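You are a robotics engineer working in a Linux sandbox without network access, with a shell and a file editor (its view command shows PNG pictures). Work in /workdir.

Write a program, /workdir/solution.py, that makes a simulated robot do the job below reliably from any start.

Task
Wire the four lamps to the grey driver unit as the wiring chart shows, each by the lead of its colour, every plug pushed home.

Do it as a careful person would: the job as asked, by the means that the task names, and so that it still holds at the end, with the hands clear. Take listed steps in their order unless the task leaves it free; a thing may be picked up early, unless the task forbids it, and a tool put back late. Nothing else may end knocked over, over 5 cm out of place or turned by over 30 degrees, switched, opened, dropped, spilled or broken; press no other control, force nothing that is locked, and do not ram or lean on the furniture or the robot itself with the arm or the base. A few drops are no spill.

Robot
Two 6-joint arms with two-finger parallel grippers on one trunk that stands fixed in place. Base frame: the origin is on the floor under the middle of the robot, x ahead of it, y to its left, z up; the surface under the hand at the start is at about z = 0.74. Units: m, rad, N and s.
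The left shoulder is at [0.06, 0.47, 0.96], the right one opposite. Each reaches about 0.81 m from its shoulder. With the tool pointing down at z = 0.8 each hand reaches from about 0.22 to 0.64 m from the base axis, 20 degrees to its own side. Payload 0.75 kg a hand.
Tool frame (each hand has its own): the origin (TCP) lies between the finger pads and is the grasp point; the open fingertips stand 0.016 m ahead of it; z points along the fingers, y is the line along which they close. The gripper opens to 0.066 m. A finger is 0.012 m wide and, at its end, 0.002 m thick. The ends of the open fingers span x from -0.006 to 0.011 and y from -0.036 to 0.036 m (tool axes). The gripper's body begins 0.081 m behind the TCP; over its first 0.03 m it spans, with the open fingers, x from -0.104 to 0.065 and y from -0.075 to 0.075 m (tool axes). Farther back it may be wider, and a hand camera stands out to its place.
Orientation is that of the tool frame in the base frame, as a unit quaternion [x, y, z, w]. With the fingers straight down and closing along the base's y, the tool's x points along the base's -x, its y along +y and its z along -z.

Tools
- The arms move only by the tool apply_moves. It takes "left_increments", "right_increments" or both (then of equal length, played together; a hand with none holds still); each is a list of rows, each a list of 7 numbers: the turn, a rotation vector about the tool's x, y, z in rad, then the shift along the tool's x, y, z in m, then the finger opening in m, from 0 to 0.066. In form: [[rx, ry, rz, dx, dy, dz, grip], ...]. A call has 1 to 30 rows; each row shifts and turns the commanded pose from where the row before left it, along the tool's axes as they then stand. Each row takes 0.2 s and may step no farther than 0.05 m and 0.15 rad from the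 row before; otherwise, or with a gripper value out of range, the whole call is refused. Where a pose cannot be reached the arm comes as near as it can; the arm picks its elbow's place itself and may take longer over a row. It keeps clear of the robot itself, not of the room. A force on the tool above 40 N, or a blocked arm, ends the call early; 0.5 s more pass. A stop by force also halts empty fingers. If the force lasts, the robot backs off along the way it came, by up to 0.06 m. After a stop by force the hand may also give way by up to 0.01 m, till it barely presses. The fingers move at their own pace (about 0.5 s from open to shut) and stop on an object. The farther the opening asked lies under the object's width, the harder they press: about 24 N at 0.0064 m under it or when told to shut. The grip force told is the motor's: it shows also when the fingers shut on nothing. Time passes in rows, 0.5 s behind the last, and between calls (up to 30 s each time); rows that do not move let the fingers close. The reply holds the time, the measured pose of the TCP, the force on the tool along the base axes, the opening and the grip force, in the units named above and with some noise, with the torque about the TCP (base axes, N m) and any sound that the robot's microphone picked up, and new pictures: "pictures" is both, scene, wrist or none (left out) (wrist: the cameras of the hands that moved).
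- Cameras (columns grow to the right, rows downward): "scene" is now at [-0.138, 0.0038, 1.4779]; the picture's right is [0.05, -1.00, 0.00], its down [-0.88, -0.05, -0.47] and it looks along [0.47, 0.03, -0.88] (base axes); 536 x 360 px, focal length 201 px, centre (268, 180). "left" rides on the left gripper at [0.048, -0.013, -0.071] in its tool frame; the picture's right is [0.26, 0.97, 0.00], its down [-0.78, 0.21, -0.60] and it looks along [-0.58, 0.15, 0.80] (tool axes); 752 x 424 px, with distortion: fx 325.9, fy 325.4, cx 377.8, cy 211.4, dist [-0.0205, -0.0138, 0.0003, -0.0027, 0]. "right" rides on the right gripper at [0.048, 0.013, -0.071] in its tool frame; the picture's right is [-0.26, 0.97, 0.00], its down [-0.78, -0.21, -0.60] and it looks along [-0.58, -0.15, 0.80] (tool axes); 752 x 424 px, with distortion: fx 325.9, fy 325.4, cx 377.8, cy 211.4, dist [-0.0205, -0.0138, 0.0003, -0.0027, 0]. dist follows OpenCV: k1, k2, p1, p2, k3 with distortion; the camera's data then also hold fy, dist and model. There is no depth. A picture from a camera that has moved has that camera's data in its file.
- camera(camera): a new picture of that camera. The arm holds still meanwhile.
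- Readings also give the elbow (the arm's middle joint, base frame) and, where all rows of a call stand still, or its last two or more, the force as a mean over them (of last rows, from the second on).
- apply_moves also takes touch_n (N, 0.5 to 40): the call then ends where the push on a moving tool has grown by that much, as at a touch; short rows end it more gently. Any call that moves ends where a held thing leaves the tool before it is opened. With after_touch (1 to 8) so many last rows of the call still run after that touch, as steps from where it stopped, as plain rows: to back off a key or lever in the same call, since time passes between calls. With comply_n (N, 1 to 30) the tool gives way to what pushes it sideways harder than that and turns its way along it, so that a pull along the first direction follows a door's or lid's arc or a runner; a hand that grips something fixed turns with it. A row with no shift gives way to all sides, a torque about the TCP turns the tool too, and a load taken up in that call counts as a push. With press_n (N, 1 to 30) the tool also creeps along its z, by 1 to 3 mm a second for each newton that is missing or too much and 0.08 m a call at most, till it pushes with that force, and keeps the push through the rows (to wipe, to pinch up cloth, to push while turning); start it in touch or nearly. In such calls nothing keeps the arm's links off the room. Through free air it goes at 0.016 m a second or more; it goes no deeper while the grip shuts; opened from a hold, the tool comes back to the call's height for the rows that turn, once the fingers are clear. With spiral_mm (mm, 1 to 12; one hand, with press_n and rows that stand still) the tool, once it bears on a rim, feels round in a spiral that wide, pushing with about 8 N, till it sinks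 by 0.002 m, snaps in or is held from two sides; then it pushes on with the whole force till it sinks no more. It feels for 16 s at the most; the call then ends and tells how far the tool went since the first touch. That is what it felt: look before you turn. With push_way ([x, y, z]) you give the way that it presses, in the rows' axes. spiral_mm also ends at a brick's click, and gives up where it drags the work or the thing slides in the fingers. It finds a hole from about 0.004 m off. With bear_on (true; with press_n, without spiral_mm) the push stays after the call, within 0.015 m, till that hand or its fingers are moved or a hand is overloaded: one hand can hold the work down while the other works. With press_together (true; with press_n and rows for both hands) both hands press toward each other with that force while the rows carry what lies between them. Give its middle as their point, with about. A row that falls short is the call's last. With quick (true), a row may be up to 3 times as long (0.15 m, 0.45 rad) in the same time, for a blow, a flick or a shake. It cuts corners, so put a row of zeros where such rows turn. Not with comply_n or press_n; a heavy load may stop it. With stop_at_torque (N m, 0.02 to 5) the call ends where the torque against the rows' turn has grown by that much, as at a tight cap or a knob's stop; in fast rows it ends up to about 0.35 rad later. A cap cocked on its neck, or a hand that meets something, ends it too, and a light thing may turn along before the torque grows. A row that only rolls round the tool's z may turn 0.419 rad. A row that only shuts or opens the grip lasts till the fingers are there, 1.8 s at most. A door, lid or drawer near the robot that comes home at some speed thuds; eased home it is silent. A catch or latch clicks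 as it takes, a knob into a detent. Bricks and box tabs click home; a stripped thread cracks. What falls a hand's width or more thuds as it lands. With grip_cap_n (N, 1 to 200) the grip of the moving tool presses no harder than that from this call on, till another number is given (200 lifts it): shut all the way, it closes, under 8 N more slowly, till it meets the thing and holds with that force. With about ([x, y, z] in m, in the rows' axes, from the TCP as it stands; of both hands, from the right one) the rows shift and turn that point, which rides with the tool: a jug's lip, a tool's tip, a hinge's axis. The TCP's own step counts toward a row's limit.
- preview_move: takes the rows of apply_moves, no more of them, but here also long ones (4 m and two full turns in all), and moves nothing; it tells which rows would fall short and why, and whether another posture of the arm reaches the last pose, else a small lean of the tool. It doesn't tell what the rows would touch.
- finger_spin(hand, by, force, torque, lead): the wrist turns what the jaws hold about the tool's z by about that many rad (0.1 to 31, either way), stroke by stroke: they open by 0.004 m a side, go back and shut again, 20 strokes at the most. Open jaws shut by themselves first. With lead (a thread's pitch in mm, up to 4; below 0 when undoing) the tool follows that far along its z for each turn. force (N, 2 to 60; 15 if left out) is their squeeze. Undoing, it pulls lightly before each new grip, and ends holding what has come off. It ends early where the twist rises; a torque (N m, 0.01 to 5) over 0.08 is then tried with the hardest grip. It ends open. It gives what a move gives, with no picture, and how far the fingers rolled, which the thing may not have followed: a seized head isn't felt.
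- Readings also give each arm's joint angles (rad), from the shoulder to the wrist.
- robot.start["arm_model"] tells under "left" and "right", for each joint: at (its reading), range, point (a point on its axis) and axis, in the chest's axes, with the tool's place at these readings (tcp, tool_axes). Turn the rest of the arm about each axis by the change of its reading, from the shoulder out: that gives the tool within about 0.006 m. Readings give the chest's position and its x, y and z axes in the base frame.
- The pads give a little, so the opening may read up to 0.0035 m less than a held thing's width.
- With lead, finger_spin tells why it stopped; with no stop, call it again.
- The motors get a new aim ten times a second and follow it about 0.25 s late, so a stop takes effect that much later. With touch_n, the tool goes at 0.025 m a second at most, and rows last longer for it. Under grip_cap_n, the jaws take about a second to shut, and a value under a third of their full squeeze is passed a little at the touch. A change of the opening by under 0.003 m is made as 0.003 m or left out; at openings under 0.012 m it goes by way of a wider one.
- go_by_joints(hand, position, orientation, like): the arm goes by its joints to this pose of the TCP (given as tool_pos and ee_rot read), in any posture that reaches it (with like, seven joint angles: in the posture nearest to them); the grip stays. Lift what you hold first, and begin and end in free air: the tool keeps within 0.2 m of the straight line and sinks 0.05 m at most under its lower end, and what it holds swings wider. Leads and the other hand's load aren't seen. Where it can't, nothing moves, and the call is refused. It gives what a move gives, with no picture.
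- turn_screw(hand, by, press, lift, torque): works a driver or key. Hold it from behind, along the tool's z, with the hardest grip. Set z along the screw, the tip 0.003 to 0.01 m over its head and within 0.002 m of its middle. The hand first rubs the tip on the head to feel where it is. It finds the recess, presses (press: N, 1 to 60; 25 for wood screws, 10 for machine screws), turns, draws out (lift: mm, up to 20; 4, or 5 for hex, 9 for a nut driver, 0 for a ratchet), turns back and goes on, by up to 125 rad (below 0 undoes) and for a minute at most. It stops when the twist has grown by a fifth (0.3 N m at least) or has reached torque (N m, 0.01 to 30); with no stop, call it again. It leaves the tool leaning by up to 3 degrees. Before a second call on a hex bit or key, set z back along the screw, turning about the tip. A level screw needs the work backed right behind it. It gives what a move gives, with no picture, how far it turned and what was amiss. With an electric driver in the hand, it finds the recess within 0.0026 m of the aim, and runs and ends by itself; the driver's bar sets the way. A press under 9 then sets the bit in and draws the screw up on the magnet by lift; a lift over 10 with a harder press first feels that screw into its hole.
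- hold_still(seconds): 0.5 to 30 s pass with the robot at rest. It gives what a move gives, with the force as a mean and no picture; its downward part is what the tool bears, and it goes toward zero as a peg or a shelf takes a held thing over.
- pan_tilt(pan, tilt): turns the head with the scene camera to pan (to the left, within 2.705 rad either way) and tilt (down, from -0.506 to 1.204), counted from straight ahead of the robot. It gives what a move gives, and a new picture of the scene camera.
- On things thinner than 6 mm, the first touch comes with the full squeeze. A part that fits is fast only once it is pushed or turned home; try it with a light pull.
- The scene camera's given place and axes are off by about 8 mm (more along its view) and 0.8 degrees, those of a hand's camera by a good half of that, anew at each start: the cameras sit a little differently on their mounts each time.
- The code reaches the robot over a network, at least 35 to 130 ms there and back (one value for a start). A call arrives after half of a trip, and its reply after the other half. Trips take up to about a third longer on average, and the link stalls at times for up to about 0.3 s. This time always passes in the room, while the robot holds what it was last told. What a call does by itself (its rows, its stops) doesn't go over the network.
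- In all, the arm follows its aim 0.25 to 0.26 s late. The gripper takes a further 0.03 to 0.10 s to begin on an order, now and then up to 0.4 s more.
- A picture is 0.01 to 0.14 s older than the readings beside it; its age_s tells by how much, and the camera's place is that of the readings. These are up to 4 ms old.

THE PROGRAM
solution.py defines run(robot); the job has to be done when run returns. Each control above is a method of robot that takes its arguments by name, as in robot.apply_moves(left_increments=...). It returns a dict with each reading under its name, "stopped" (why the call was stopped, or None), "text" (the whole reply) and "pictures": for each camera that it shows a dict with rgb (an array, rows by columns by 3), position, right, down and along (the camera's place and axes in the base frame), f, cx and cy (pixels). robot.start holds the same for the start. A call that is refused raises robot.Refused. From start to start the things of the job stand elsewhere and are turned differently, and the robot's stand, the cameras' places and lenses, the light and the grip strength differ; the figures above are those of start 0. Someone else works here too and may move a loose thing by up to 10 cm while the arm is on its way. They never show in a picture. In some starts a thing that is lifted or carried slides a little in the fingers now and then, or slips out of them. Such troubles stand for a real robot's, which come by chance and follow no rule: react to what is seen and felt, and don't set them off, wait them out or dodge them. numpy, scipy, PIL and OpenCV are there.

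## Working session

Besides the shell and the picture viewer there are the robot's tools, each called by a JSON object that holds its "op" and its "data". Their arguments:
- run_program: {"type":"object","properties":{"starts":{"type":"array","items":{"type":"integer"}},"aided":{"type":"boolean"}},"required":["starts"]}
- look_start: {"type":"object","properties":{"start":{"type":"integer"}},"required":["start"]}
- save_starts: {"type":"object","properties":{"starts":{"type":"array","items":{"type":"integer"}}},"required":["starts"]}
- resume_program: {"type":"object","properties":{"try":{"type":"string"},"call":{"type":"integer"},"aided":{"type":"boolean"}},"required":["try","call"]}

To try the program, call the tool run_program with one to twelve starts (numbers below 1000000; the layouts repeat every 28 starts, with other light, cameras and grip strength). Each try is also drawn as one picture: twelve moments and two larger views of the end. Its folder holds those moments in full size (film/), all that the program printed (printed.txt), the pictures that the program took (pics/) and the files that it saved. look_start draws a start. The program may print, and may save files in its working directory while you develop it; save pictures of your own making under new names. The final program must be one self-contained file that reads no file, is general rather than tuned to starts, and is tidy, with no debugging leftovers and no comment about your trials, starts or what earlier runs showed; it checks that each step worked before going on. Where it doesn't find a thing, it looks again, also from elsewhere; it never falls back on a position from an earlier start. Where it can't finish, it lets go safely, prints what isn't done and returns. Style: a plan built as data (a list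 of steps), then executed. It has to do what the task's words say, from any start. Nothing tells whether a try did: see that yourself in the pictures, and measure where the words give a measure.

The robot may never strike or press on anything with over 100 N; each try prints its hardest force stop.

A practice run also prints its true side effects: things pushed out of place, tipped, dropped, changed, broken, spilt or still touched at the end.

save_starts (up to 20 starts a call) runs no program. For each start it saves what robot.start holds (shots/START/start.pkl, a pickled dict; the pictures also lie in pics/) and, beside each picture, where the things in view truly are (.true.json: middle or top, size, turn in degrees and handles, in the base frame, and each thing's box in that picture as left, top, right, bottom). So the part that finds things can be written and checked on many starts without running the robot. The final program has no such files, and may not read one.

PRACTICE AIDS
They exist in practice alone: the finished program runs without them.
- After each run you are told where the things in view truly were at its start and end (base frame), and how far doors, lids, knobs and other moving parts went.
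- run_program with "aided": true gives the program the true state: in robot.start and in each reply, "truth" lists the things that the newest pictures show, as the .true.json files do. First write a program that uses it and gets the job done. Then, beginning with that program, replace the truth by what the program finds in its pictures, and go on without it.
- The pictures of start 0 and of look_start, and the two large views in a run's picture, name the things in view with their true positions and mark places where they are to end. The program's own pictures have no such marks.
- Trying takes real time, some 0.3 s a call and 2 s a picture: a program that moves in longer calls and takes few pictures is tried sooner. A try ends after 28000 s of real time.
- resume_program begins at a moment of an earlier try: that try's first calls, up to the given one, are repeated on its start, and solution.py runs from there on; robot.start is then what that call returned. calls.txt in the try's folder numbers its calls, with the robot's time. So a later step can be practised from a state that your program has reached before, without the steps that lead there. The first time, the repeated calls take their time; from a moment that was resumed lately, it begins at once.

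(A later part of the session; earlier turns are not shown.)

```bash
cd /workdir && cat src/a_core.py src/e_choose.py
```

```text
"""Wire the four lamps to the driver unit as the wiring chart shows."""
import contextlib
import itertools
from dataclasses import dataclass

import cv2
import numpy as np
from scipy.optimize import least_squares
from scipy.spatial.transform import Rotation

MM = 0.001
EX, EY, EZ = np.eye(3)
SIDES = {"left": 1, "right": -1}
JOINTS = [0, 1, 3, 4, 5, 6]  # the joint readings that belong to real joints
OPEN = 0.066
WRIST = 0.2  # behind the tool point
REACH = 0.592  # of the wrist from the shoulder, short of a straight arm
STIFFNESS = np.array([78.0, 215.0, 220.0, 47.0, 90.0, 47.0])  # of the joints, in N m per rad

# One finger as a wedge in the tool frame, y counted outward from its pad.
FINGER = MM * np.array([(7.2, 0.5, 18.8), (7.2, 2.5, 18.8), (-2.2, 0.5, 17.4), (-2.2, 2.5, 17.4),
                        (-27, 7, -50), (18, 12, -50), (28, 31, -50), (-27, 45, -50)])


class Failed(Exception):
    """A step did not work; the message says how."""


# ---------------------------------------------------------------- geometry

def turn(vector):
    return cv2.Rodrigues(np.asarray(vector, float))[0]


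def turn_vector(matrix):
    return Rotation.from_matrix(matrix).as_rotvec()


def attitude(yaw=0.0, tilt=0.0, roll=0.0):
    """Tool axes, fingers down, then tilted ahead, rolled and yawed (degrees)."""
    yaw, tilt, roll = np.radians([yaw, tilt, roll])
    return turn(EZ * yaw) @ turn(EX * roll) @ turn(-EY * tilt) @ np.diag([-1.0, 1.0, -1.0])


def unit(vector):
    return vector / np.linalg.norm(vector, axis=-1, keepdims=True)


def plane_grid(corner, across, down, size, step):
    """Points of a picture-like grid on a plane; size is (columns, rows)."""
    u, v = np.meshgrid(np.arange(size[0]) * step, np.arange(size[1]) * step)
    return corner + u[..., None] * across + v[..., None] * down


class Chain:
    """Kinematics of one arm."""

    def __init__(self, model, chest):
        self.home = np.array(model["at"])[JOINTS]
        self.limits = np.array(model["range"])[JOINTS]
        self.points = np.array(model["point"])[JOINTS] + chest
        self.axes = unit(np.array(model["axis"])[JOINTS])
        self.tcp = np.array(model["tcp"]) + chest
        self.tool = Rotation.from_matrix(np.array(model["tool_axes"]).T).as_matrix()

    def links(self, q):
        """Tool position and axes, and each joint's point and axis."""
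        R, t, points, axes = np.eye(3), np.zeros(3), [], []
        for point, axis, angle in zip(self.points, self.axes, q - self.home):
            points.append(R @ point + t)
            axes.append(R @ axis)
            R = R @ turn(axis * angle)
            t = points[-1] - R @ point
        return R @ self.tcp + t, R @ self.tool, np.array(points), np.array(axes)

    def pose(self, q):
        return self.links(q)[:2]

    def jacobian(self, q):
        p, R, points, axes = self.links(q)
        return p, R, np.vstack([np.cross(axes, p - points).T, axes.T])

    def solve(self, p, R, q):
        """Joint angles near q that give the pose, or None."""
        for _ in range(40):
            at, axes, J = self.jacobian(q)
            error = np.r_[p - at, turn_vector(R @ axes.T)]
            if np.abs(error).max() < 1e-6:
                return q
            step = np.linalg.solve(J.T @ J + 1e-6 * np.eye(6), J.T @ error)
            q = q + step * min(1.0, 0.4 / np.abs(step).max())
        return None


class View:
    """A picture of a hand camera, placed by its arm's present calibration."""

    def __init__(self, arm, picture):
        self.arm, self.q, self.opening = arm, arm.q, arm.opening
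        self.rgb = picture["rgb"]
        self.focal = np.array([picture["f"], picture["fy"]])
        self.centre = np.array([picture["cx"], picture["cy"]]) - 0.5
        self.lens = picture["dist"]
        self.marks = {}
        self.place(arm.errors)

    def place(self, errors):
        self.tcp, self.tool = self.arm.chain.pose(self.q + errors[:6])
        offset, axes = self.arm.mount
        self.position = self.tcp + self.tool @ (offset + errors[9:12])
        self.axes = self.tool @ turn(errors[6:9]) @ axes

    def project(self, points):
        local = (points - self.position) @ self.axes
        depth = np.maximum(local[..., 2], 1e-3)
        x, y = local[..., 0] / depth, local[..., 1] / depth
        k1, k2, p1, p2 = self.lens[:4]
        r2 = np.minimum(x * x + y * y, 2.5)
        radial = 1 + k1 * r2 + k2 * r2 * r2
        x, y = np.clip(x, -9, 9), np.clip(y, -9, 9)
        return self.centre + self.focal * np.stack([
            x * radial + 2 * p1 * x * y + p2 * (r2 + 2 * x * x),
            y * radial + 2 * p2 * x * y + p1 * (r2 + 2 * y * y)], -1)

    def finger(self, side):
        return self.tcp + (FINGER + EY * self.opening / 2) * [1, side, 1] @ self.tool.T

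    def free(self, margin, blockers=None):
        """Mask of the pixels clear of the blockers (convex point sets; both fingers if left out)."""
        mask = np.ones(self.rgb.shape[:2], np.uint8)
        for points in [self.finger(1), self.finger(-1)] if blockers is None else blockers:
            cv2.fillConvexPoly(mask, cv2.convexHull(np.round(self.project(points)).astype(np.int32)), 0)
        return cv2.erode(mask, np.ones((2 * margin + 1,) * 2, np.uint8))

    def sample(self, image, points):
        """An image of this view's size, read where the view shows a grid of points."""
        pixels = self.project(points).astype(np.float32)
        return cv2.remap(image.astype(np.float32), pixels, None, cv2.INTER_LINEAR)

    def unwarp(self, grid, margin=4):
        """The colours at the grid's points, and which of the points are seen."""
        return self.sample(self.rgb, grid), self.sample(self.free(margin), grid) > 0.99


# -------------------------------------------------------------------- arms

class Arm:
    """One arm. Poses given to it and read from it are true, calibrated poses."""

    def __init__(self, robot, name):
        start = robot.start
        self.robot, self.name, self.side = robot, name, SIDES[name]
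        self.chain = Chain(start["arm_model"][name], np.array(start["chest position"]))
        self.errors = np.zeros(12)  # six joint offsets, the camera's turn and its shift
        self.table_colour = None  # as this arm's camera shows it
        self.heard = ""
        self.take(start)
        self.command, self.grip = self.read, OPEN
        picture, (p, R) = start["pictures"][name], self.read
        axes = np.array([picture["right"], picture["down"], picture["along"]]).T
        self.mount = R.T @ (picture["position"] - p), Rotation.from_matrix(R.T @ axes).as_matrix()

    def take(self, reply):
        def get(key):
            return np.array(reply[f"{self.name}_{key}"])
        self.read = get("tool_pos"), Rotation.from_quat(get("ee_rot")).as_matrix()
        angles = get("joint angles")[JOINTS]
        refined = self.chain.solve(*self.read, angles)
        self.q = angles if refined is None or np.abs(refined - angles).max() > 0.03 else refined
        self.force, self.opening = get("force"), float(get("opening"))

    @property
    def pose(self):
        return self.chain.pose(self.q + self.errors[:6])

    @property
    def lag(self):
        """How far the commanded position lies ahead of the tool."""
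        return self.command[0] - self.read[0]

    @property
    def trail(self):
        """How far each joint lies behind its command."""
        commanded = self.chain.solve(*self.command, self.q)
        return np.zeros(6) if commanded is None else commanded - self.q

    def stretch(self, p, R):
        """From the shoulder to where the wrist has to be for a pose."""
        return p - WRIST * R[:, 2] - self.chain.points[1]

    def within_reach(self, p, R):
        """The position, drawn toward the shoulder if the arm would be all but straight."""
        wrist = self.stretch(p, R)
        return p - unit(wrist) * max(0.0, np.linalg.norm(wrist) - REACH + 0.006)

    def posture(self, p, R):
        """True joint angles for a pose, elbow up, or None where there is little margin."""
        wrist = self.stretch(p, R)
        if np.linalg.norm(wrist) > REACH:
            return None
        bearing = -self.side * np.arctan2(wrist[1], wrist[0])
        yaw = np.arctan2(-R[0, 1], R[1, 1])
        q = self.chain.solve(p, R, np.array([bearing, 0.6, 1.4, 0.0, 1.1, bearing + self.side * yaw]))
        if q is None:
            return None
        q[5] = (q[5] + np.pi) % (2 * np.pi) - np.pi
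        inside = (q > self.chain.limits[:, 0] + 0.1) & (q < self.chain.limits[:, 1] - 0.1)
        return q if inside.all() and q[4] > 0.25 else None

    def rows_to(self, p, R, pace):
        """Rows that bring the commanded pose, as the motors count it, straight to p, R."""
        at, axes = self.command
        spin = turn_vector(axes.T @ R)
        count = int(np.ceil(max(np.linalg.norm(p - at) / pace, np.linalg.norm(spin) / 0.148, 1e-9)))
        rows = []
        for _ in range(count):
            rows.append([*(spin / count).tolist(), *(axes.T @ (p - at) / count).tolist(), self.grip])
            axes = axes @ turn(spin / count)
        self.command = p, R
        return rows

    def play(self, rows, **options):
        """Run rows and return the last reply; raises Failed if the robot broke them off."""
        for first in range(0, len(rows), 30):
            reply = self.robot.apply_moves(**{f"{self.name}_increments": rows[first:first + 30]}, **options)
            self.take(reply)
            self.heard += "".join(line for line in reply["text"].splitlines() if line.startswith("heard"))
            if reply["stopped"] or "out of reach" in reply["text"]:
                self.command = self.read
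                raise Failed(f"the {self.name} hand was stopped: {reply['stopped'] or 'out of reach'}")
        return reply

    def go(self, *poses, pace=0.035):
        """Move through the poses in straight lines, turning the way the joints would."""
        rows, q = [], self.q + self.errors[:6]
        for p, R in poses:
            at, goal = self.chain.pose(q)[0], self.posture(p, R)
            if goal is None:
                raise Failed(f"the {self.name} hand cannot reach {np.round(p, 3)}")
            count = int(max(np.linalg.norm(p - at) / pace, np.abs(goal - q).max() / 0.12)) + 1
            for share in np.arange(1, count + 1) / count:
                between = q + share * (goal - q)
                axes = self.chain.pose(between)[1]
                straight = self.chain.solve(self.within_reach(at + share * (p - at), axes), axes, between)
                rows += self.rows_to(*self.chain.pose((between if straight is None else straight)
                                                      - self.errors[:6]), 0.049)
            q = goal
        self.play(rows)

    def shift(self, step, pace=0.02):
        """Shift the commanded position."""
        self.play(self.rows_to(self.command[0] + step, self.command[1], pace))

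    def bear(self, q, trail, force):
        """Push with a force from the joint angles q: each soft joint is led by its share of the load."""
        lead = self.chain.jacobian(q)[2][:3].T @ force / STIFFNESS
        start = self.q + self.trail
        count = int(np.abs(q + trail + lead - start).max() / 0.012) + 1
        self.play([row for between in np.linspace(start, q + trail + lead, count + 1)[1:]
                   for row in self.rows_to(*self.chain.pose(between), 0.049)])

        self.grip = opening
        self.play([[0.0] * 6 + [opening]] * 2)

    def look(self):
        return View(self, self.play([[0.0] * 6 + [self.grip]], pictures="wrist")["pictures"][self.name])


# ------------------------------------------------------ choosing the next move

def block(low, high, step=16):
    """Points that fill a box; corners and step in millimetres."""
    return MM * np.array(list(itertools.product(
        *[np.linspace(a, b, int(np.ceil((b - a) / step)) + 1) for a, b in zip(low, high)])))


# The hand in the tool frame: finger rail, camera, motor and wrist; and one finger, from tip to root.
HAND = np.concatenate([block((-22, -78, -98), (22, 78, -73)), block((45, -25, -93), (67, 25, -72)),
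                       block((-118, -30, -140), (-65, 30, -92)), block((-40, -40, -230), (40, 40, -130), 40)])
WEDGE = np.concatenate([(1 - share) * FINGER[:4] + share * block((-27, 0, -50), (27, 22, -50), 60)[[2, 3, 0, 1]]
                        for share in np.linspace(0, 1, 12)])
PINCH = MM * np.array([2.0, 0.0, 10.5])  # where the pads meet the axis of a plug lying on the table
HOVER_OPENING = 0.042  # wide enough to show a plug between the fingers
CARRY = 0.075  # the tool's height above the table with a plug on its way
SET_ASIDE = 3.5  # the cost of a move that only brings a plug to a better place
OUT_OF_TURN = 8.0  # the cost of passing over a lead
SURE = 0.56  # the least match of a plug that is surely there
STAND_EDGE, STAND_TOP = 0.185, 0.835  # the robot's own stand, which borders the table


def finger_points(p, R, opening):
    one = WEDGE + EY * opening / 2
    return p + np.r_[one, one * [1, -1, 1]] @ R.T


def seat(rig, socket, colour, spin=0.0, pitch=0.0):
    """A plug pushed home in a socket, spun about its pin and pitched by so many degrees."""
    axes = rig.axes @ turn(EY * np.radians(pitch)) @ turn(EX * np.radians(spin))
    return Plug(colour, rig.socket(socket) - (PIN_TIP - PIN_LENGTH) * axes[:, 0], axes)


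def strain(arm, p, R):
    """A cost for a pose that stretches the arm, which blurs its sense of force."""
    return (max(0.0, np.linalg.norm(arm.stretch(p, R)) - 0.52) / 0.06) ** 2


class Room:
    """What the hands have to keep clear of, as boxes in the rig's frame."""

    def __init__(self, rig, seated, reach=REACH - 0.014):
        self.rig, self.reach = rig, reach
        boxes = [((0, -0.08, 0), (0.12, 0.08, 0.035))]
        boxes += [((0, y - 0.03, 0), (0.08, y + 0.03, 0.055)) for name, y in SOCKETS.items() if name.isdigit()]
        boxes += [((-0.013, -0.235, 0), (0, 0.235, 0.003 - SOCKET_HEIGHT))]
        boxes += [((-0.04, SOCKETS[name] - PLUG_HALF, 0), (0, SOCKETS[name] + PLUG_HALF, PLUG_HALF)) for name in seated]
        self.low, self.high = np.array(boxes).transpose(1, 0, 2)
        self.low[:, 2] = -1.0
        self.low[len(boxes) - len(seated):, 2] = -PLUG_HALF

    def clearance(self, points):
        local = ((points - self.rig.middle) @ self.rig.axes)[:, None]
        stand = np.maximum(points[:, 0] - STAND_EDGE, points[:, 2] - STAND_TOP)
        return min(np.maximum(self.low - local, local - self.high).max(2).min(), stand.min())

    def allows(self, arm, p, R, opening):
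        """Whether the hand can take this pose."""
        if np.linalg.norm(arm.stretch(p, R)) > self.reach:
            return False
        body = p + HAND @ R.T
        return (self.clearance(finger_points(p, R, opening)) > 0.002 and self.clearance(body) > 0.008
                and body[:, 2].min() > self.rig.table + 0.015 and arm.posture(p, R) is not None)

    def delivers(self, arm, held, socket, goal):
        """Whether the hand can bring a held plug to its goal, in a socket or on the table."""
        p, R = held.tool_pose(goal)
        before = p + (0.025 * (EZ - self.rig.inward) if socket else 0.04 * EZ)
        return self.allows(arm, p, R, 0.022) and self.allows(arm, before, R, 0.014)

    def seating(self, arm, held, socket):
        """The easiest way for this hand to put the held plug in the socket, or None."""
        options = []
        for spin, pitch in itertools.product((0, 12, -12, 24, -24, 33, -33), (0, 3, -3, 6, -6)):
            goal = seat(self.rig, socket, held.colour, spin, pitch)
            options.append(((spin / 22) ** 2 + (pitch / 3) ** 2 + strain(arm, *held.tool_pose(goal)), goal))
        options.sort(key=lambda option: option[0])
        return next((goal for _, goal in options if self.delivers(arm, held, socket, goal)), None)


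@dataclass(eq=False)
class Grasp:
    """A way to take a lying plug; angles in degrees."""
    arm: Arm
    plug: Plug
    spot: np.ndarray  # what the fingers close on, in the plug's frame
    twist: float
    tilt: float
    roll: float
    opening: float
    cost: float

    @property
    def by_body(self):
        return self.spot[0] > -0.012

    @property
    def by_cable(self):
        return self.spot[0] < -0.025

    def pose(self, table):
        """The tool's pose with the fingertips on the table."""
        R = attitude(self.plug.heading + self.twist, self.tilt, self.roll)
        p = self.plug.points(self.spot) - R @ PINCH
        return p + EZ * (table - finger_points(p, R, self.opening)[:, 2].min()), R

    def approach(self, table):
        """The poses on the way down; from the last the camera shows the plug just before it is taken."""
        p, R = self.pose(table)
        p = p - attitude(self.plug.heading + self.twist, 0, self.roll) @ [-0.02, 0.0, 0.036]
        return (self.arm.within_reach(p + 0.06 * EZ, R), R), (p, R)

    def held(self, p, R, squared=True):
        """The plug in the tool frame; the pads may square it or hold it by two edges."""
        if self.by_cable:
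            return self.plug.in_tool(p, R)
        axes = attitude(0, self.tilt, 0 if squared else self.roll).T
        return Plug(self.plug.colour, (self.plug.middle - p) @ R * [1, 0, 1], axes)


@dataclass(eq=False)
class Move:
    """One plug's way to a socket or, with no socket, to a better place on the table."""
    kind: str
    grasp: Grasp
    held: Plug  # in the tool frame
    goal: Plug
    socket: str = None
    cost: float = 0.0
    trail: np.ndarray = None  # how the joints trail their command as the hand nears the socket

    @property
    def arm(self):
        return self.grasp.arm


class Chooser:
    """Finds the most promising move for the plugs as they lie."""

    def __init__(self, arms, rig, wiring, seated, table_map, setbacks):
        self.arms, self.rig, self.wiring, self.seated = arms, rig, wiring, seated
        self.map, self.setbacks, self.room = table_map, setbacks, Room(rig, seated)
        # One lead is finished before the next, from the rig backward, so that none is pulled from under a wired one.
        self.order = sorted((colour for colour in COLOURS if len(self.anchors(colour)) < 2),
                            key=lambda colour: (-len(self.anchors(colour)), -table_map.middle_of(colour)))

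    def anchors(self, colour):
        return [self.rig.socket(name) for name in self.seated if self.wiring[name] == colour]

    def choose(self, plugs):
        """The next move. A lead's awkward end goes first, before the other end drags it to a worse place."""
        move = self.best(plugs)
        if move and move.socket:
            other = self.best([plug for plug in plugs if plug.colour == move.held.colour and plug is not move.grasp.plug])
            if other and other.socket not in (None, move.socket) and other.cost < move.cost + 3.5:
                return other
        return move

    def best(self, plugs):
        grasps = sorted((grasp for plug in plugs for grasp in self.grasps(plug)), key=lambda grasp: grasp.cost)
        seats, places, best = {plug: self.seats(plug) for plug in plugs}, {}, None
        for grasp in grasps:
            if best and grasp.cost >= best.cost:
                break
            arm, (p, R) = grasp.arm, grasp.pose(self.rig.table)
            held, effort = grasp.held(p, R), grasp.cost + 0.5 * strain(arm, p, R)
            goals = [(cost + strain(arm, *held.tool_pose(goal)), socket, goal)
                     for cost, socket, goal in seats[grasp.plug] if grasp.tilt >= 20 and grasp.by_body]
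            if not best or effort + SET_ASIDE < best.cost:
                if grasp.plug not in places:
                    places[grasp.plug] = self.places(grasp.plug)
                goals += places[grasp.plug]
            goals = sorted((goal for goal in goals if not best or effort + goal[0] < best.cost), key=lambda goal: goal[0])
            if goals and self.open_to(grasp):
                best = next((Move("plug in" if socket else "set aside", grasp, held, goal, socket, effort + cost)
                             for cost, socket, goal in goals if self.room.delivers(arm, held, socket, goal)), best)
        return best

    def open_to(self, grasp):
        """Whether the hand can come down for a grasp and lift the plug."""
        (p, R), (above, hover) = grasp.pose(self.rig.table), grasp.approach(self.rig.table)
        return (self.room.allows(grasp.arm, p, R, grasp.opening) and self.room.allows(grasp.arm, *hover, HOVER_OPENING)
                and self.room.allows(grasp.arm, p + 0.06 * EZ, R, grasp.opening) and grasp.arm.posture(*above) is not None)

    def seats(self, plug):
        """The free sockets for a plug, as (cost, socket, goal)."""
        pair = sorted((name for name in self.wiring if self.wiring[name] == plug.colour), key=SOCKETS.get)
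        free = [name for name in pair if name not in self.seated]
        untwisted = pair[int(plug.axes[1, 0] > 0)]
        return [(2.0 * (name != untwisted and len(free) > 1) + (spin / 22) ** 2, name,
                 seat(self.rig, name, plug.colour, spin)) for name in free for spin in (0, 12, -12, 24, -24)]

    def places(self, plug):
        """Clear places on the table from which a plug can go straight to a socket."""
        taken = np.max(list(self.map.shares.values()), 0) > 0.5
        room = cv2.distanceTransform((~taken).astype(np.uint8), cv2.DIST_L2, 3) * self.map.STEP
        typical = Plug(plug.colour, PINCH, attitude(0, 30).T)
        able = [arm for arm in self.arms
                if any(self.room.delivers(arm, typical, socket, goal) for _, socket, goal in self.seats(plug))]
        options = []
        for x, y, heading in itertools.product((0.29, 0.33, 0.37, 0.41), np.arange(-0.24, 0.25, 0.03), range(-90, 91, 30)):
            goal = Plug(plug.colour, np.array([x, self.rig.middle[1] + y, self.rig.table + PLUG_HALF]),
                        turn(EZ * np.radians(heading)))
            way = np.linalg.norm(goal.middle - plug.middle)
            tail = goal.points(BOOT[-1])
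            if way < 0.04 or any(np.linalg.norm(tail - anchor) > 0.34 for anchor in self.anchors(plug.colour)):
                continue
            if all(np.linalg.norm(arm.stretch(*typical.tool_pose(goal))) > REACH - 0.036 for arm in able):
                continue
            gap = self.map.read(room, goal.points(np.linspace(-0.02, 0.025, 7)[:, None] * EX)[None]).min()
            swing = np.arccos(np.clip(goal.axes[:, 0] @ plug.axes[:, 0], -1, 1))
            options.append((SET_ASIDE + 50 * max(0.0, 0.03 - gap) + 3 * way + 0.4 * swing, None, goal))
        return options

    def holds(self, plug):
        """Where a plug or its cable may be pinched, as (spot, twist, opening, cost)."""
        if plug.match > SURE:
            for twist, along, opening in itertools.product((0, 15, -15), (0, -5, -9, -19), (27, 21)):
                cost = abs(twist) / 30 + abs(along) / 18 + 0.4 * (opening < 25) * (1 + abs(twist) / 5)
                yield along * MM * EX, twist, opening * MM, cost
        for piece in list(self.map.cable(plug))[1::2]:
            spot = (piece.middle - plug.middle) @ plug.axes
            if spot[0] < -0.03:
                yield spot, piece.heading - plug.heading, 0.024, 1.2 + 12 * np.linalg.norm(spot)

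    def cover(self, colour, middle, heading):
        """Round a place on a lead: the steps ahead and to its left in mm, and how much of other cable lies there."""
        ahead, left = np.meshgrid(np.arange(-25, 26.0), np.arange(-22, 23.0))
        grid = middle + MM * np.stack([ahead, left, 0 * left], -1) @ turn(EZ * np.radians(heading)).T
        return ahead, left, np.max([self.map.read(share, grid) * (np.abs(left) > 12 if name == colour else 1)
                                    for name, share in self.map.shares.items()], 0)

    def grasps(self, plug):
        """The ways to take a plug, each with a cost for its awkwardness and for leads in the fingers' way."""
        _, left, cover = self.cover(plug.colour, plug.middle, plug.heading)
        base = (OUT_OF_TURN * self.order.index(plug.colour) + 1.5 * min(cover[np.abs(left) < 7].sum() / 60, 1)
                + 2 * abs(plug.middle[1] - self.rig.middle[1]) + 4 * max(0.0, 0.8 - plug.match))
        earlier = [grasp for grasp in self.setbacks if grasp.plug.colour == plug.colour]
        for spot, twist, opening, cost in self.holds(plug):
            ahead, left, cover = self.cover(plug.colour, plug.points(spot), plug.heading + twist)
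            swept = np.clip((13 - np.abs(ahead)) / 6, 0, 1) * np.clip((opening / MM / 2 + 7 - np.abs(left)) / 5, 0, 1)
            cost += base + 2.5 * min((cover * swept).sum() / 60, 2)
            for arm, tilt, roll in itertools.product(self.arms, (30, 20, 10, 0), (0, 12, -12, 24, -24)):
                grasp = Grasp(arm, plug, spot, twist, tilt, roll, opening, cost + (30 - tilt) / 40 + (roll / 16) ** 2)
                grasp.cost += sum(self.likeness(grasp, other) for other in earlier)
                if not (grasp.by_cable and abs(roll) > 12):
                    yield grasp

    @staticmethod
    def likeness(grasp, other):
        """The cost of repeating a grasp that came to nothing."""
        if np.linalg.norm(grasp.plug.middle - other.plug.middle) > 0.02:
            return 0.2
        apart = np.linalg.norm(grasp.spot - other.spot)
        return (0.4 + 0.5 * (apart < 0.02) + 0.5 * (apart < 0.006) + 0.3 * (grasp.twist == other.twist)
                + 0.3 * (grasp.tilt == other.tilt and grasp.roll == other.roll))
```

```bash
cd /workdir && cat src/b_rig.py src/c_plug.py src/d_chart.py src/z_rec.py b.sh
```

```text
# ------------------------------------------------- the driver and the lamps

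# How far each socket lies to the left of the driver's middle.
SOCKETS = {"1": 0.2, "2": 0.13, "A": 0.054, "B": 0.018,
           "C": -0.018, "D": -0.054, "3": -0.13, "4": -0.2}
SOCKET_HEIGHT = 0.0415  # above the table
LABEL_RISE = 0.0225  # from a socket up to the middle of its label
TABLE_ABOUT = 0.74
LEGIBLE = 0.72  # the least score of a label that is found

# Pen strokes of the printed characters, in hundredths of their height.
STROKES = {
    "1": [[(-22, 34), (3, 44), (3, -40)], [(-23, -40), (28, -40)]],
    "2": [[(-25, 31), (-15, 42), (6, 44), (20, 37), (23, 21), (16, 6), (-17, -22), (-27, -41),
           (26, -41)]],
    "3": [[(-25, 31), (-14, 42), (12, 42), (23, 25), (12, 3), (-5, 2), (12, 1), (26, -20),
           (17, -39), (-10, -42), (-26, -29)]],
    "4": [[(17, -41), (17, 44), (9, 42), (-30, -21), (32, -21)]],
    "A": [[(-35, -41), (-6, 42), (6, 42), (36, -41)], [(-24, -15), (24, -15)]],
    "B": [[(-33, 3), (15, 3), (31, 21), (28, 36), (11, 43), (-34, 43), (-34, -40), (15, -40),
           (35, -31), (36, -13), (16, 3)]],
    "C": [[(34, 29), (18, 41), (-7, 42), (-27, 33), (-36, 12), (-33, -20), (-19, -36), (2, -42),
           (21, -38), (34, -25)]],
    "D": [[(-34, 42), (7, 42), (29, 28), (36, 0), (27, -27), (7, -40), (-34, -41), (-34, 42)]],
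}


def glyph(name, height, size, blur):
    """A character's ink, centred on a canvas of (columns, rows); all in pixels."""
    fine = 8
    canvas = np.zeros((size[1] * fine, size[0] * fine), np.uint8)
    middle = (np.array(size) * fine - 1) / 2
    for stroke in STROKES[name]:
        points = middle + np.array(stroke) * [1, -1] * height * fine / 100
        cv2.polylines(canvas, [np.round(points * 16).astype(np.int32)], False, 255,
                      round(0.18 * height * fine), cv2.LINE_AA, 4)
    ink = cv2.resize(canvas.astype(np.float32) / 255, size, interpolation=cv2.INTER_AREA)
    return cv2.GaussianBlur(ink, (0, 0), blur)


def label_picture(name, step):
    """A socket's label: dark on a lamp, light on the driver."""
    height, shade = (0.0215, -1) if name.isdigit() else (0.019, 1)
    half = round(0.012 / step)
    return shade * glyph(name, height / step, (2 * half + 1,) * 2, max(0.7, 0.6 * MM / step))


def correlate(image, seen, template, least_seen):
    """Normalised correlation over the seen pixels; zero where too little is seen."""
    def total(a, b):
        return cv2.matchTemplate(a.astype(np.float32), b.astype(np.float32), cv2.TM_CCORR)
    image = (image - image.mean()) * seen
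    ones = np.ones_like(template)
    count = np.maximum(total(seen, ones), 1)
    mean_image, mean_template = total(image, ones) / count, total(seen, template) / count
    spread_image = total(image ** 2, ones) / count - mean_image ** 2
    spread_template = total(seen, template ** 2) / count - mean_template ** 2
    shared = total(image, template) / count - mean_image * mean_template
    score = shared / np.sqrt(np.maximum(spread_image, 4) * np.maximum(spread_template, 0.01))
    return score * (count >= least_seen * template.size)


def peak(score):
    """Height and sub-pixel (column, row) of the best score; height 0 if it lies on the border."""
    row, column = np.unravel_index(score.argmax(), score.shape)
    if not (0 < row < score.shape[0] - 1 and 0 < column < score.shape[1] - 1):
        return 0.0, np.zeros(2)
    lines = score[row, column - 1:column + 2], score[row - 1:row + 2, column]
    if min(line.min() for line in lines) <= 0:
        return 0.0, np.zeros(2)
    offset = [(a - c) / (2 * (a - 2 * b + c) - 1e-9) for a, b, c in lines]
    return float(score[row, column]), np.array([column, row]) + offset


def search_plane(view, middle, across, down, template, step, reach, least_seen=0.9):
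    """Score and place of the template on a plane, within reach of where it is expected."""
    border = round(reach / step)
    size = np.array(template.shape[::-1]) + 2 * border
    half = (size - 1) / 2 * step
    colours, seen = view.unwarp(plane_grid(middle - half[0] * across - half[1] * down,
                                           across, down, size, step))
    if not seen.any():
        return 0.0, middle
    score, at = peak(correlate(colours.mean(2), seen, template, least_seen))
    return score, middle + (at[0] - border) * step * across + (at[1] - border) * step * down


class Rig:
    """The row of driver and lamps: the middle of its sockets and the way it faces."""

    def __init__(self, numbers):
        self.numbers = np.array(numbers, float)
        self.middle, self.yaw = self.numbers[:3], self.numbers[3]
        self.axes = turn(EZ * self.yaw)
        self.inward, self.leftward, _ = self.axes.T
        self.table = self.middle[2] - SOCKET_HEIGHT

    def socket(self, name):
        return self.middle + SOCKETS[name] * self.leftward

    def label(self, name):
        return self.socket(name) + LABEL_RISE * EZ

    def find_label(self, view, name, reach):
        """Score and seeming place of a label in a view."""
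        return search_plane(view, self.label(name), -self.leftward, -EZ, label_picture(name, 0.5 * MM), 0.5 * MM, reach)

    def mark_labels(self, view, reach):
        """Note in the view at which pixels it shows the labels."""
        view.marks = {}
        for name in SOCKETS:
            if unit(self.label(name) - view.position) @ self.inward > 0.4:
                score, at = self.find_label(view, name, reach)
                if score > LEGIBLE:
                    view.marks[name] = view.project(at)


def spot_labels(view):
    """Search a whole picture for the row of labels; note them and return a rough Rig, or None."""
    step, width, height = 1.25 * MM, 800, 120
    templates = {name: label_picture(name, step) for name in SOCKETS}
    half, best = len(templates["A"]) // 2, (0.0,)
    for depth in np.arange(0.42, 0.61, 0.02):
        grid = plane_grid(np.array([depth, 0.5, TABLE_ABOUT + 0.14]), -EY, -EZ, (width, height), step)
        colours, seen = view.unwarp(grid, margin=12)
        scores = {name: correlate(colours.mean(2), seen, template, 0.85)
                  for name, template in templates.items()}
        votes = {name: cv2.dilate(np.maximum(score - 0.5, 0), np.ones((5, 7)))
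                 for name, score in scores.items()}
        for slope in np.linspace(-0.12, 0.12, 9):
            shifts = {name: np.round(np.array([1, slope]) * SOCKETS[name] / step) for name in SOCKETS}
            total = sum(cv2.warpAffine(votes[name], np.c_[np.eye(2), shifts[name]], votes[name].shape[::-1])
                        for name in SOCKETS)
            if total.max() > best[0]:
                best = total.max(), np.array(cv2.minMaxLoc(total)[3]), shifts, scores, grid
    if best[0] < 0.8:
        return None
    _, middle, shifts, scores, grid = best
    for name, score in scores.items():
        column, row = np.maximum(middle - shifts[name] - 4, 0).astype(int)
        window = score[row:row + 9, column:column + 9]
        if window.size and window.max() > 0.65:
            across, down = cv2.minMaxLoc(window)[3]
            view.marks[name] = view.project(grid[row + down + half, column + across + half])
    if len(view.marks) < 3:
        view.marks = {}
        return None
    x, y, _ = grid[middle[1] + half, middle[0] + half]
    return Rig([x, y, TABLE_ABOUT + SOCKET_HEIGHT, 0.0])


def calibrate(rig, arms, views):
    """Fit the rig's place and the arms' errors to the labels marked in the views."""
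    spread = np.r_[np.radians([0.7, 0.5, 0.5, 2.5, 1.5, 1.5, 0.5, 0.5, 0.4]), [0.003] * 3]
    scale = np.r_[0.01, 0.01, 0.002, 0.05, np.tile(spread, len(arms))]
    marked = [view for view in views if view.marks]

    def misfit(scaled):
        numbers = scaled * scale
        trial = Rig(numbers[:4])
        parts = [[(trial.table - TABLE_ABOUT) / scale[2]], scaled[3:]]
        for view in marked:
            view.place(numbers[4:].reshape(-1, 12)[arms.index(view.arm)])
            points = np.array([trial.label(name) for name in view.marks])
            noise = np.hypot(0.3, 0.08 / np.linalg.norm(points - view.position, axis=1))
            errors = (view.project(points) - list(view.marks.values())) / noise[:, None]
            parts.append((errors / (1 + (errors / 3) ** 2) ** 0.25).ravel())
        return np.concatenate(parts)

    start = np.concatenate([rig.numbers] + [arm.errors for arm in arms])
    numbers = least_squares(misfit, start / scale, max_nfev=30, ftol=1e-4).x * scale
    for arm, errors in zip(arms, numbers[4:].reshape(-1, 12)):
        arm.errors = errors
    for view in views:
        view.place(view.arm.errors)
    return Rig(numbers[:4])


def viewpoint(arm, target, R, distance, below=0.0):
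    """Tool pose from which the camera shows the target, so many degrees under its axis."""
    offset, axes = arm.mount
    _, down, along = (R @ axes).T
    ray = along * np.cos(np.radians(below)) - down * np.sin(np.radians(below))
    return target - distance * ray - R @ offset, R


# --------------------------------------------------------- leads and plugs

# The leads' colours, divided by the table's colour.
COLOURS = {"red": (0.98, 0.33, 0.35), "yellow": (1.1, 0.95, 0.25),
           "green": (0.31, 0.72, 0.44), "blue": (0.3, 0.46, 1.11)}
PLUG_HALF = 0.0065  # half the width of a plug's body
PIN_TIP = 0.025  # ahead of the plug's middle
PIN_LENGTH = 0.010


def plug_shape(front=15.0, rear=-12.1, half=6.4, radius=2.6, wide=4.45, narrow=3.0, end=-25.0):
    """Surface points of the rounded body and of the boot; x runs toward the pin."""
    ball = unit(np.array([p for p in itertools.product((0, 1, 2), repeat=3) if max(p) == 2], float))
    body = [np.array([(front + rear) / 2, 0, 0]) + np.array(signs) * (
        np.array([(front - rear) / 2, half, half]) - radius + radius * ball)
        for signs in itertools.product((1, -1), repeat=3)]
    angles = np.linspace(0, 2 * np.pi, 24, endpoint=False)
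    boot = [np.c_[np.full(24, x), r * np.cos(angles), r * np.sin(angles)]
            for x, r in ((rear, wide), (end, narrow))]
    return MM * np.concatenate(body), MM * np.concatenate(boot)


BODY, BOOT = plug_shape()


@dataclass(eq=False)
class Plug:
    colour: str
    middle: np.ndarray
    axes: np.ndarray  # columns: toward the pin, to its left, up
    match: float = 0.0  # how much of its outline the pictures bear out

    @property
    def tip(self):
        return self.middle + PIN_TIP * self.axes[:, 0]

    @property
    def heading(self):
        return np.degrees(np.arctan2(self.axes[1, 0], self.axes[0, 0]))

    def points(self, shape):
        return self.middle + shape @ self.axes.T

    def moved(self, change):
        """The plug shifted and turned along its own axes."""
        return Plug(self.colour, self.points(change[:3]), self.axes @ turn(change[3:]))

    def in_tool(self, p, R):
        """The plug in the frame of a tool at this pose."""
        return Plug(self.colour, (self.middle - p) @ R, R.T @ self.axes, self.match)

    def in_room(self, p, R):
        """Where a held plug is when the tool has this pose."""
        return Plug(self.colour, p + R @ self.middle, R @ self.axes, self.match)

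    def tool_pose(self, goal):
        """The tool pose that puts a held plug in the goal's place."""
        R = goal.axes @ self.axes.T
        return goal.middle - R @ self.middle, R


def tint(colours, name):
    """A linear measure of one lead colour: 1 on the lead, 0 on the table in any light."""
    way = np.array(COLOURS[name]) - np.mean(COLOURS[name])
    return colours @ (way / (way @ way))


def colour_shares(colours):
    """For each lead colour, how surely each pixel has it."""
    chroma = colours - colours.mean(-1, keepdims=True)
    strength = np.linalg.norm(chroma, axis=-1) + 1e-6
    shares = {}
    for name, colour in COLOURS.items():
        alike = chroma @ unit(np.array(colour) - np.mean(colour)) / strength
        vivid = tint(colours, name) * max(colour) / (colours.max(-1) + 0.02)
        low, high = (0.72, 0.88) if name == "yellow" else (0.35, 0.6)  # the table's tape is a paler yellow
        shares[name] = (np.clip((alike - 0.85) / 0.08, 0, 1) * np.clip((vivid - low) / (high - low), 0, 1)
                        * np.clip(strength / 0.06 - 1, 0, 1)).astype(np.float32)
    return shares


class TableMap:
    """The table from above, put together from views."""

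    STEP = 1.25 * MM

    def __init__(self, views, corner, size, blockers=()):
        self.corner = corner
        self.grid = plane_grid(corner, -EY, -EX, np.round(np.array(size) / self.STEP).astype(int), self.STEP)
        total, weights = 0.0, 0.0
        for view in views:
            free = view.free(4, [view.finger(1), view.finger(-1), *blockers])
            inset = cv2.distanceTransform(np.pad(free, 1), cv2.DIST_L2, 3)[1:-1, 1:-1]
            rays = view.position - self.grid
            distance = np.linalg.norm(rays, axis=2)
            weight = (view.sample(np.minimum(inset / 30, 1), self.grid) * rays[..., 2] / distance ** 2) ** 6
            total = total + weight[..., None] * view.sample(view.rgb, self.grid) / view.arm.table_colour
            weights = weights + weight
        self.seen = weights > 1e-9
        self.colours = (total / np.maximum(weights, 1e-12)[..., None]).astype(np.float32)
        self.shares = {name: share * self.seen for name, share in colour_shares(self.colours).items()}

    def read(self, image, points):
        """An image of the map's size, read under a grid of points."""
        pixels = ((self.corner - points)[..., 1::-1] / self.STEP).astype(np.float32)
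        return cv2.remap(image.astype(np.float32), pixels, None, cv2.INTER_LINEAR)

    def plugs(self, colour):
        """Places that look like a plug of this colour, best first."""
        own = self.shares[colour]
        others = np.max([share for name, share in self.shares.items() if name != colour], 0)
        rows, columns = np.nonzero(cv2.blur(own + 0.6 * others, (7, 7)) * (cv2.blur(own, (11, 11)) > 0.2) > 0.6)
        own, others = (np.lib.stride_tricks.sliding_window_view(np.pad(share, 22), (45, 45))[rows, columns]
                       .reshape(-1, 45 * 45) for share in (own, others))
        left, ahead = (values.reshape(-1, 1) for values in np.meshgrid(*[np.arange(22, -23, -1) * self.STEP / MM] * 2))
        headings = np.radians(np.arange(0, 360, 10))
        x = ahead * np.cos(headings) + left * np.sin(headings)
        y = np.abs(left * np.cos(headings) - ahead * np.sin(headings))
        body, boot, sides, front = (area / area.sum(0) for area in (
            (np.abs(x - 1.5) < 13) & (y < 6), (np.abs(x + 18) < 6) & (y < 3),
            (np.abs(x + 2) < 20) & (np.abs(y - 11.5) < 2.5), (np.abs(x - 22) < 4) & (y < 7)))
        scores = (own + 0.4 * others) @ (0.8 * body + 0.2 * boot) - own @ (0.7 * sides + 0.5 * front)
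        found = []
        while len(found) < 6 and scores.size and scores.max() > 0.55:
            k, heading = np.unravel_index(scores.argmax(), scores.shape)
            found.append(Plug(colour, self.grid[rows[k], columns[k]], turn(EZ * headings[heading]), scores.max()))
            scores[np.hypot(rows - rows[k], columns - columns[k]) < 0.022 / self.STEP] = 0
        return found

    def cable(self, plug):
        """Places along the cable behind a plug, a centimetre apart, each turned toward the plug."""
        at, heading = plug.points(BOOT[:, 0].min() * EX), np.radians(plug.heading)
        bends = np.radians([0, 8, -8, 16, -16, 24, -24, 32, -32, 40, -40])
        for _ in range(12):
            ways = np.c_[np.cos(heading + bends), np.sin(heading + bends), 0 * bends]
            rays = at - ways[:, None] * np.linspace(0.003, 0.016, 9)[:, None]
            scores = self.read(self.shares[plug.colour], rays).mean(1)
            if scores.max() < 0.3:
                return
            at, heading = at - 0.01 * ways[scores.argmax()], heading + bends[scores.argmax()]
            yield Plug(plug.colour, at, turn(EZ * heading))

    def middle_of(self, colour):
        """How far ahead the middle of a lead lies."""
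        ahead = self.grid[self.shares[colour] > 0.5][:, 0]
        return np.median(ahead) if ahead.size else 0.0


def outline(plug, view):
    """Points of the plug's shape on its outline in the view, with their pixels and outward normals."""
    shapes = BODY, BOOT
    projected = [view.project(plug.points(shape)).astype(np.float32) for shape in shapes]
    hulls = [cv2.convexHull(pixels, returnPoints=False)[:, 0] for pixels in projected]
    parts = []
    for shape, pixels, hull, other in zip(shapes, projected, hulls, (projected[1][hulls[1]], projected[0][hulls[0]])):
        ring = np.r_[hull, hull[0]]
        edges = np.diff(pixels[ring], axis=0)
        run = np.r_[0, np.cumsum(np.linalg.norm(edges, axis=1))]
        at = np.arange(0, run[-1], max(2.0, run[-1] / 400))
        points = np.array([np.interp(at, run, values) for values in shape[ring].T]).T
        spots = view.project(plug.points(points))
        normals = unit(edges[np.searchsorted(run, at, "right") - 1][:, ::-1] * [1, -1])
        normals *= np.sign(np.sum(normals * (spots - pixels.mean(0)), 1))[:, None]
        keep = np.array([cv2.pointPolygonTest(other, tuple(spot), True) < -1.5 for spot in spots.tolist()], bool)
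        keep &= points[:, 0] > BOOT[:, 0].min() + 1.5 * MM
        parts.append((points[keep], spots[keep], normals[keep]))
    return [np.concatenate(part) for part in zip(*parts)]


def find_edges(image, spots, normals, reach):
    """How far along each normal the colour ends, and how clear that end is (0 to 1)."""
    offsets = np.arange(-reach - 3, reach + 3.1, 0.5)
    pixels = (spots[:, None] + offsets[:, None] * normals[:, None]).astype(np.float32)
    profile = cv2.remap(image, pixels, None, cv2.INTER_LINEAR, borderMode=cv2.BORDER_REPLICATE)
    count = len(offsets) - 12
    inner, outer = (sum(profile[:, k:k + count] for k in ks) / 3 for ks in ((1, 2, 3), (9, 10, 11)))
    merit = (inner - outer) * (1 - 0.4 * (offsets[6:-6] / reach) ** 2) - 0.3 * np.maximum(outer, 0)
    rows, best = np.arange(len(spots)), merit.argmax(1)
    inner, outer = inner[rows, best], outer[rows, best]
    fall = np.maximum(inner - outer, 1e-3)
    window = profile[rows[:, None], best[:, None] + np.arange(2, 11)]
    covered = np.clip((window - outer[:, None]) / fall[:, None], 0, 1).sum(1)
    return offsets[best + 6] + 0.5 * covered - 2.25, np.clip((fall - 0.08) / 0.2, 0, 1)


def fit_plug(guess, views, spread, held=False):
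    """Fit a plug's outline to the views; spread tells how far it may lie from the guess."""
    images = [cv2.GaussianBlur(tint(view.rgb / view.arm.table_colour, guess.colour).astype(np.float32),
                               (0, 0), 0.7) for view in views]
    # A held plug lies in front of the finger that is farther from the camera.
    masks = [np.pad(view.free(2, [view.finger(-view.arm.side)] if held else None)[4:-4, 4:-4], 4)
             for view in views]
    change, match = np.zeros(6), 0.0
    for reach in (9, 7, 5, 4, 3, 2.5, 2.5):
        plug, slopes, gaps, clear, count = guess.moved(change), [], [], [], 0
        for view, image, mask in zip(views, images, masks):
            points, spots, normals = outline(plug, view)
            shown = view.sample(mask, plug.points(points)[None])[0] > 0.99 if len(points) else []
            if np.sum(shown) < 8:
                continue
            points, spots, normals, count = points[shown], spots[shown], normals[shown], count + shown.sum()
            size = np.clip(0.1 / np.linalg.norm(plug.middle - view.position), 0.5, 1)
            gap, weight = find_edges(image, spots, normals, max(2.5, round(reach * size)))
            gaps.append(gap)
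            clear.append(weight)
            slopes.append(np.array([np.sum((view.project(guess.moved(change + nudge).points(points)) - spots)
                                           * normals, 1) / 0.01 for nudge in 0.01 * np.diag(spread)]).T)
        if count < 20:
            return Plug(guess.colour, plug.middle, plug.axes)
        slopes, gaps, clear = (np.concatenate(part) for part in (slopes, gaps, clear))
        step = np.zeros(6)
        for _ in range(4):
            weights = clear / (1 + ((gaps - slopes @ step) / (0.3 * reach)) ** 2) ** 2
            weighted = slopes.T * weights
            step = np.linalg.solve(weighted @ slopes + np.eye(6), weighted @ gaps - change / spread)
        change = np.clip(change + step * spread, -3.5 * spread, 3.5 * spread)
        match = float(np.mean((clear > 0.3) * np.exp(-((gaps - slopes @ step) / 1.5) ** 2)))
    plug = guess.moved(change)
    plug.match = match
    return plug


def best_fit(guess, views, spread, changes, held=False):
    """The best fit from a guess and, unless that fit is good, from changes of the guess."""
    best = fit_plug(guess, views, spread, held)
    for change in changes:
        if best.match < 0.85:
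            best = max(best, fit_plug(guess.moved(np.array(change)), views, spread, held), key=lambda plug: plug.match)
    return best


def table_colour(views, rig):
    """The bare table's colour in the views of one camera."""
    grid = plane_grid(rig.middle + [-0.04, 0.25, -SOCKET_HEIGHT], -EY, -EX, (100, 48), 0.005)
    return np.median(np.concatenate([colours[seen] for colours, seen in
                                     (view.unwarp(grid) for view in views)]), 0)


# -------------------------------------------------------- the wiring chart

CHART_UP = unit(np.array([0.58, 0.0, 1.0]))
CHART_FOOT = np.array([0.1565, 0.0, 0.0185])  # from the middle of the sockets
CHART_ROWS = (0.215, 0.156, 0.098, 0.039)  # how far up the board each coloured bar lies


def read_chart(rig, views):
    """The lead colour that the chart gives each socket, or None if it is not all legible."""
    def character(names, place, height):
        scores = dict.fromkeys(names, 0.0)
        for name, view in itertools.product(names, views):
            if unit(place - view.position) @ view.axes[:, 2] > 0.6:
                ink = -glyph(name, height / MM, (round(1.05 * height / MM), round(1.4 * height / MM)), 0.9)
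                score, _ = search_plane(view, place, -rig.leftward, -CHART_UP, ink, MM, 0.016)
                scores[name] = max(scores[name], score)
        best = max(scores, key=scores.get)
        return best if scores[best] > 0.8 else None

    def bar(place):
        grid = plane_grid(place + 0.07 * rig.leftward + 0.008 * CHART_UP, -rig.leftward, -CHART_UP, (70, 8), 2 * MM)
        amounts = dict.fromkeys(COLOURS, 0.0)
        for view in views:
            colours, seen = view.unwarp(grid)
            for name, share in colour_shares(colours / view.arm.table_colour).items():
                amounts[name] += (share * seen).sum()
        best = max(amounts, key=amounts.get)
        return best if amounts[best] > max(30, 0.7 * sum(amounts.values())) else None

    wiring = {}
    for rise in CHART_ROWS:
        middle = rig.middle + rig.axes @ (CHART_FOOT + rise * CHART_UP)
        line = middle + 0.008 * CHART_UP
        colour = bar(middle)
        wiring[character("ABCD", line + 0.094 * rig.leftward, 0.0125)] = colour
        wiring[character("1234", line - 0.179 * rig.leftward, 0.017)] = colour
    return wiring if set(wiring) == set(SOCKETS) and set(wiring.values()) == set(COLOURS) else None


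# ---- development recorder (not part of the final program)
import pickle as _pickle, traceback as _tb, time as _time
_OUT = open("out.txt", "w")
_REC = []; _KEPT = []; _T0 = _time.time(); _MOST_CALLS = 850; _MOST_TIME = 3300
def dbg(*a):
    print(f"[{len(_REC)}]", *[np.round(x, 3) if isinstance(x, float) else np.round(x, 4 if np.abs(x).max() < 1 else 1) if isinstance(x, np.ndarray) else x for x in a], file=_OUT, flush=True)
def keep(tag, x):
    _KEPT.append((len(_REC), tag, (x.colour, x.middle, x.axes, x.match) if isinstance(x, Plug) else x))
def show_map(m, plugs, move):
    im = np.ascontiguousarray(np.clip(m.colours * 175, 0, 255).astype(np.uint8)[..., ::-1])
    P = lambda p: tuple(np.round((m.corner - p)[1::-1] / m.STEP).astype(int).tolist())
    for p in plugs: cv2.circle(im, P(p.tip), 2, (255, 0, 255), -1)
    if move: cv2.arrowedLine(im, P(move.grasp.plug.middle), P(move.goal.middle), (255, 255, 255), 1, tipLength=0.05)
    cv2.putText(im, str(len(_REC)), (4, 16), 0, 0.6, (255, 255, 255), 1)
    cv2.imwrite(f"map{len(_REC):04d}.png", im)
class _Recorder:
    def __init__(s, robot):
        s._r = robot; s.start = robot.start; s.Refused = robot.Refused
    def __getattr__(s, name):
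        def call(**kw):
            if len(_REC) > _MOST_CALLS or _time.time() - _T0 > _MOST_TIME: raise RuntimeError("development guard")
            r = getattr(s._r, name)(**kw)
            slim = dict(r); slim["pictures"] = {c: {k: v for k, v in p.items() if k != "rgb"} for c, p in (r.get("pictures") or {}).items()}
            _REC.append((name, kw, slim))
            return r
        return call
_run = run
def run(robot):
    np.set_printoptions(suppress=True, linewidth=250)
    t0 = _time.time(); c0 = _time.process_time()
    try:
        _run(_Recorder(robot))
    except Exception:
        dbg(_tb.format_exc()); print(_tb.format_exc()[-200:])
    dbg("calls", len(_REC), "real", round(_time.time() - t0), "cpu", round(_time.process_time() - c0), "clock", _REC[-1][2]["clock"])
    _pickle.dump((robot.start, _REC), open("rec.pkl", "wb")); _pickle.dump(_KEPT, open("kept.pkl", "wb"))
#!/bin/sh
cat src/[a-z]_*.py > solution.py; python -m py_compile solution.py && echo built
```

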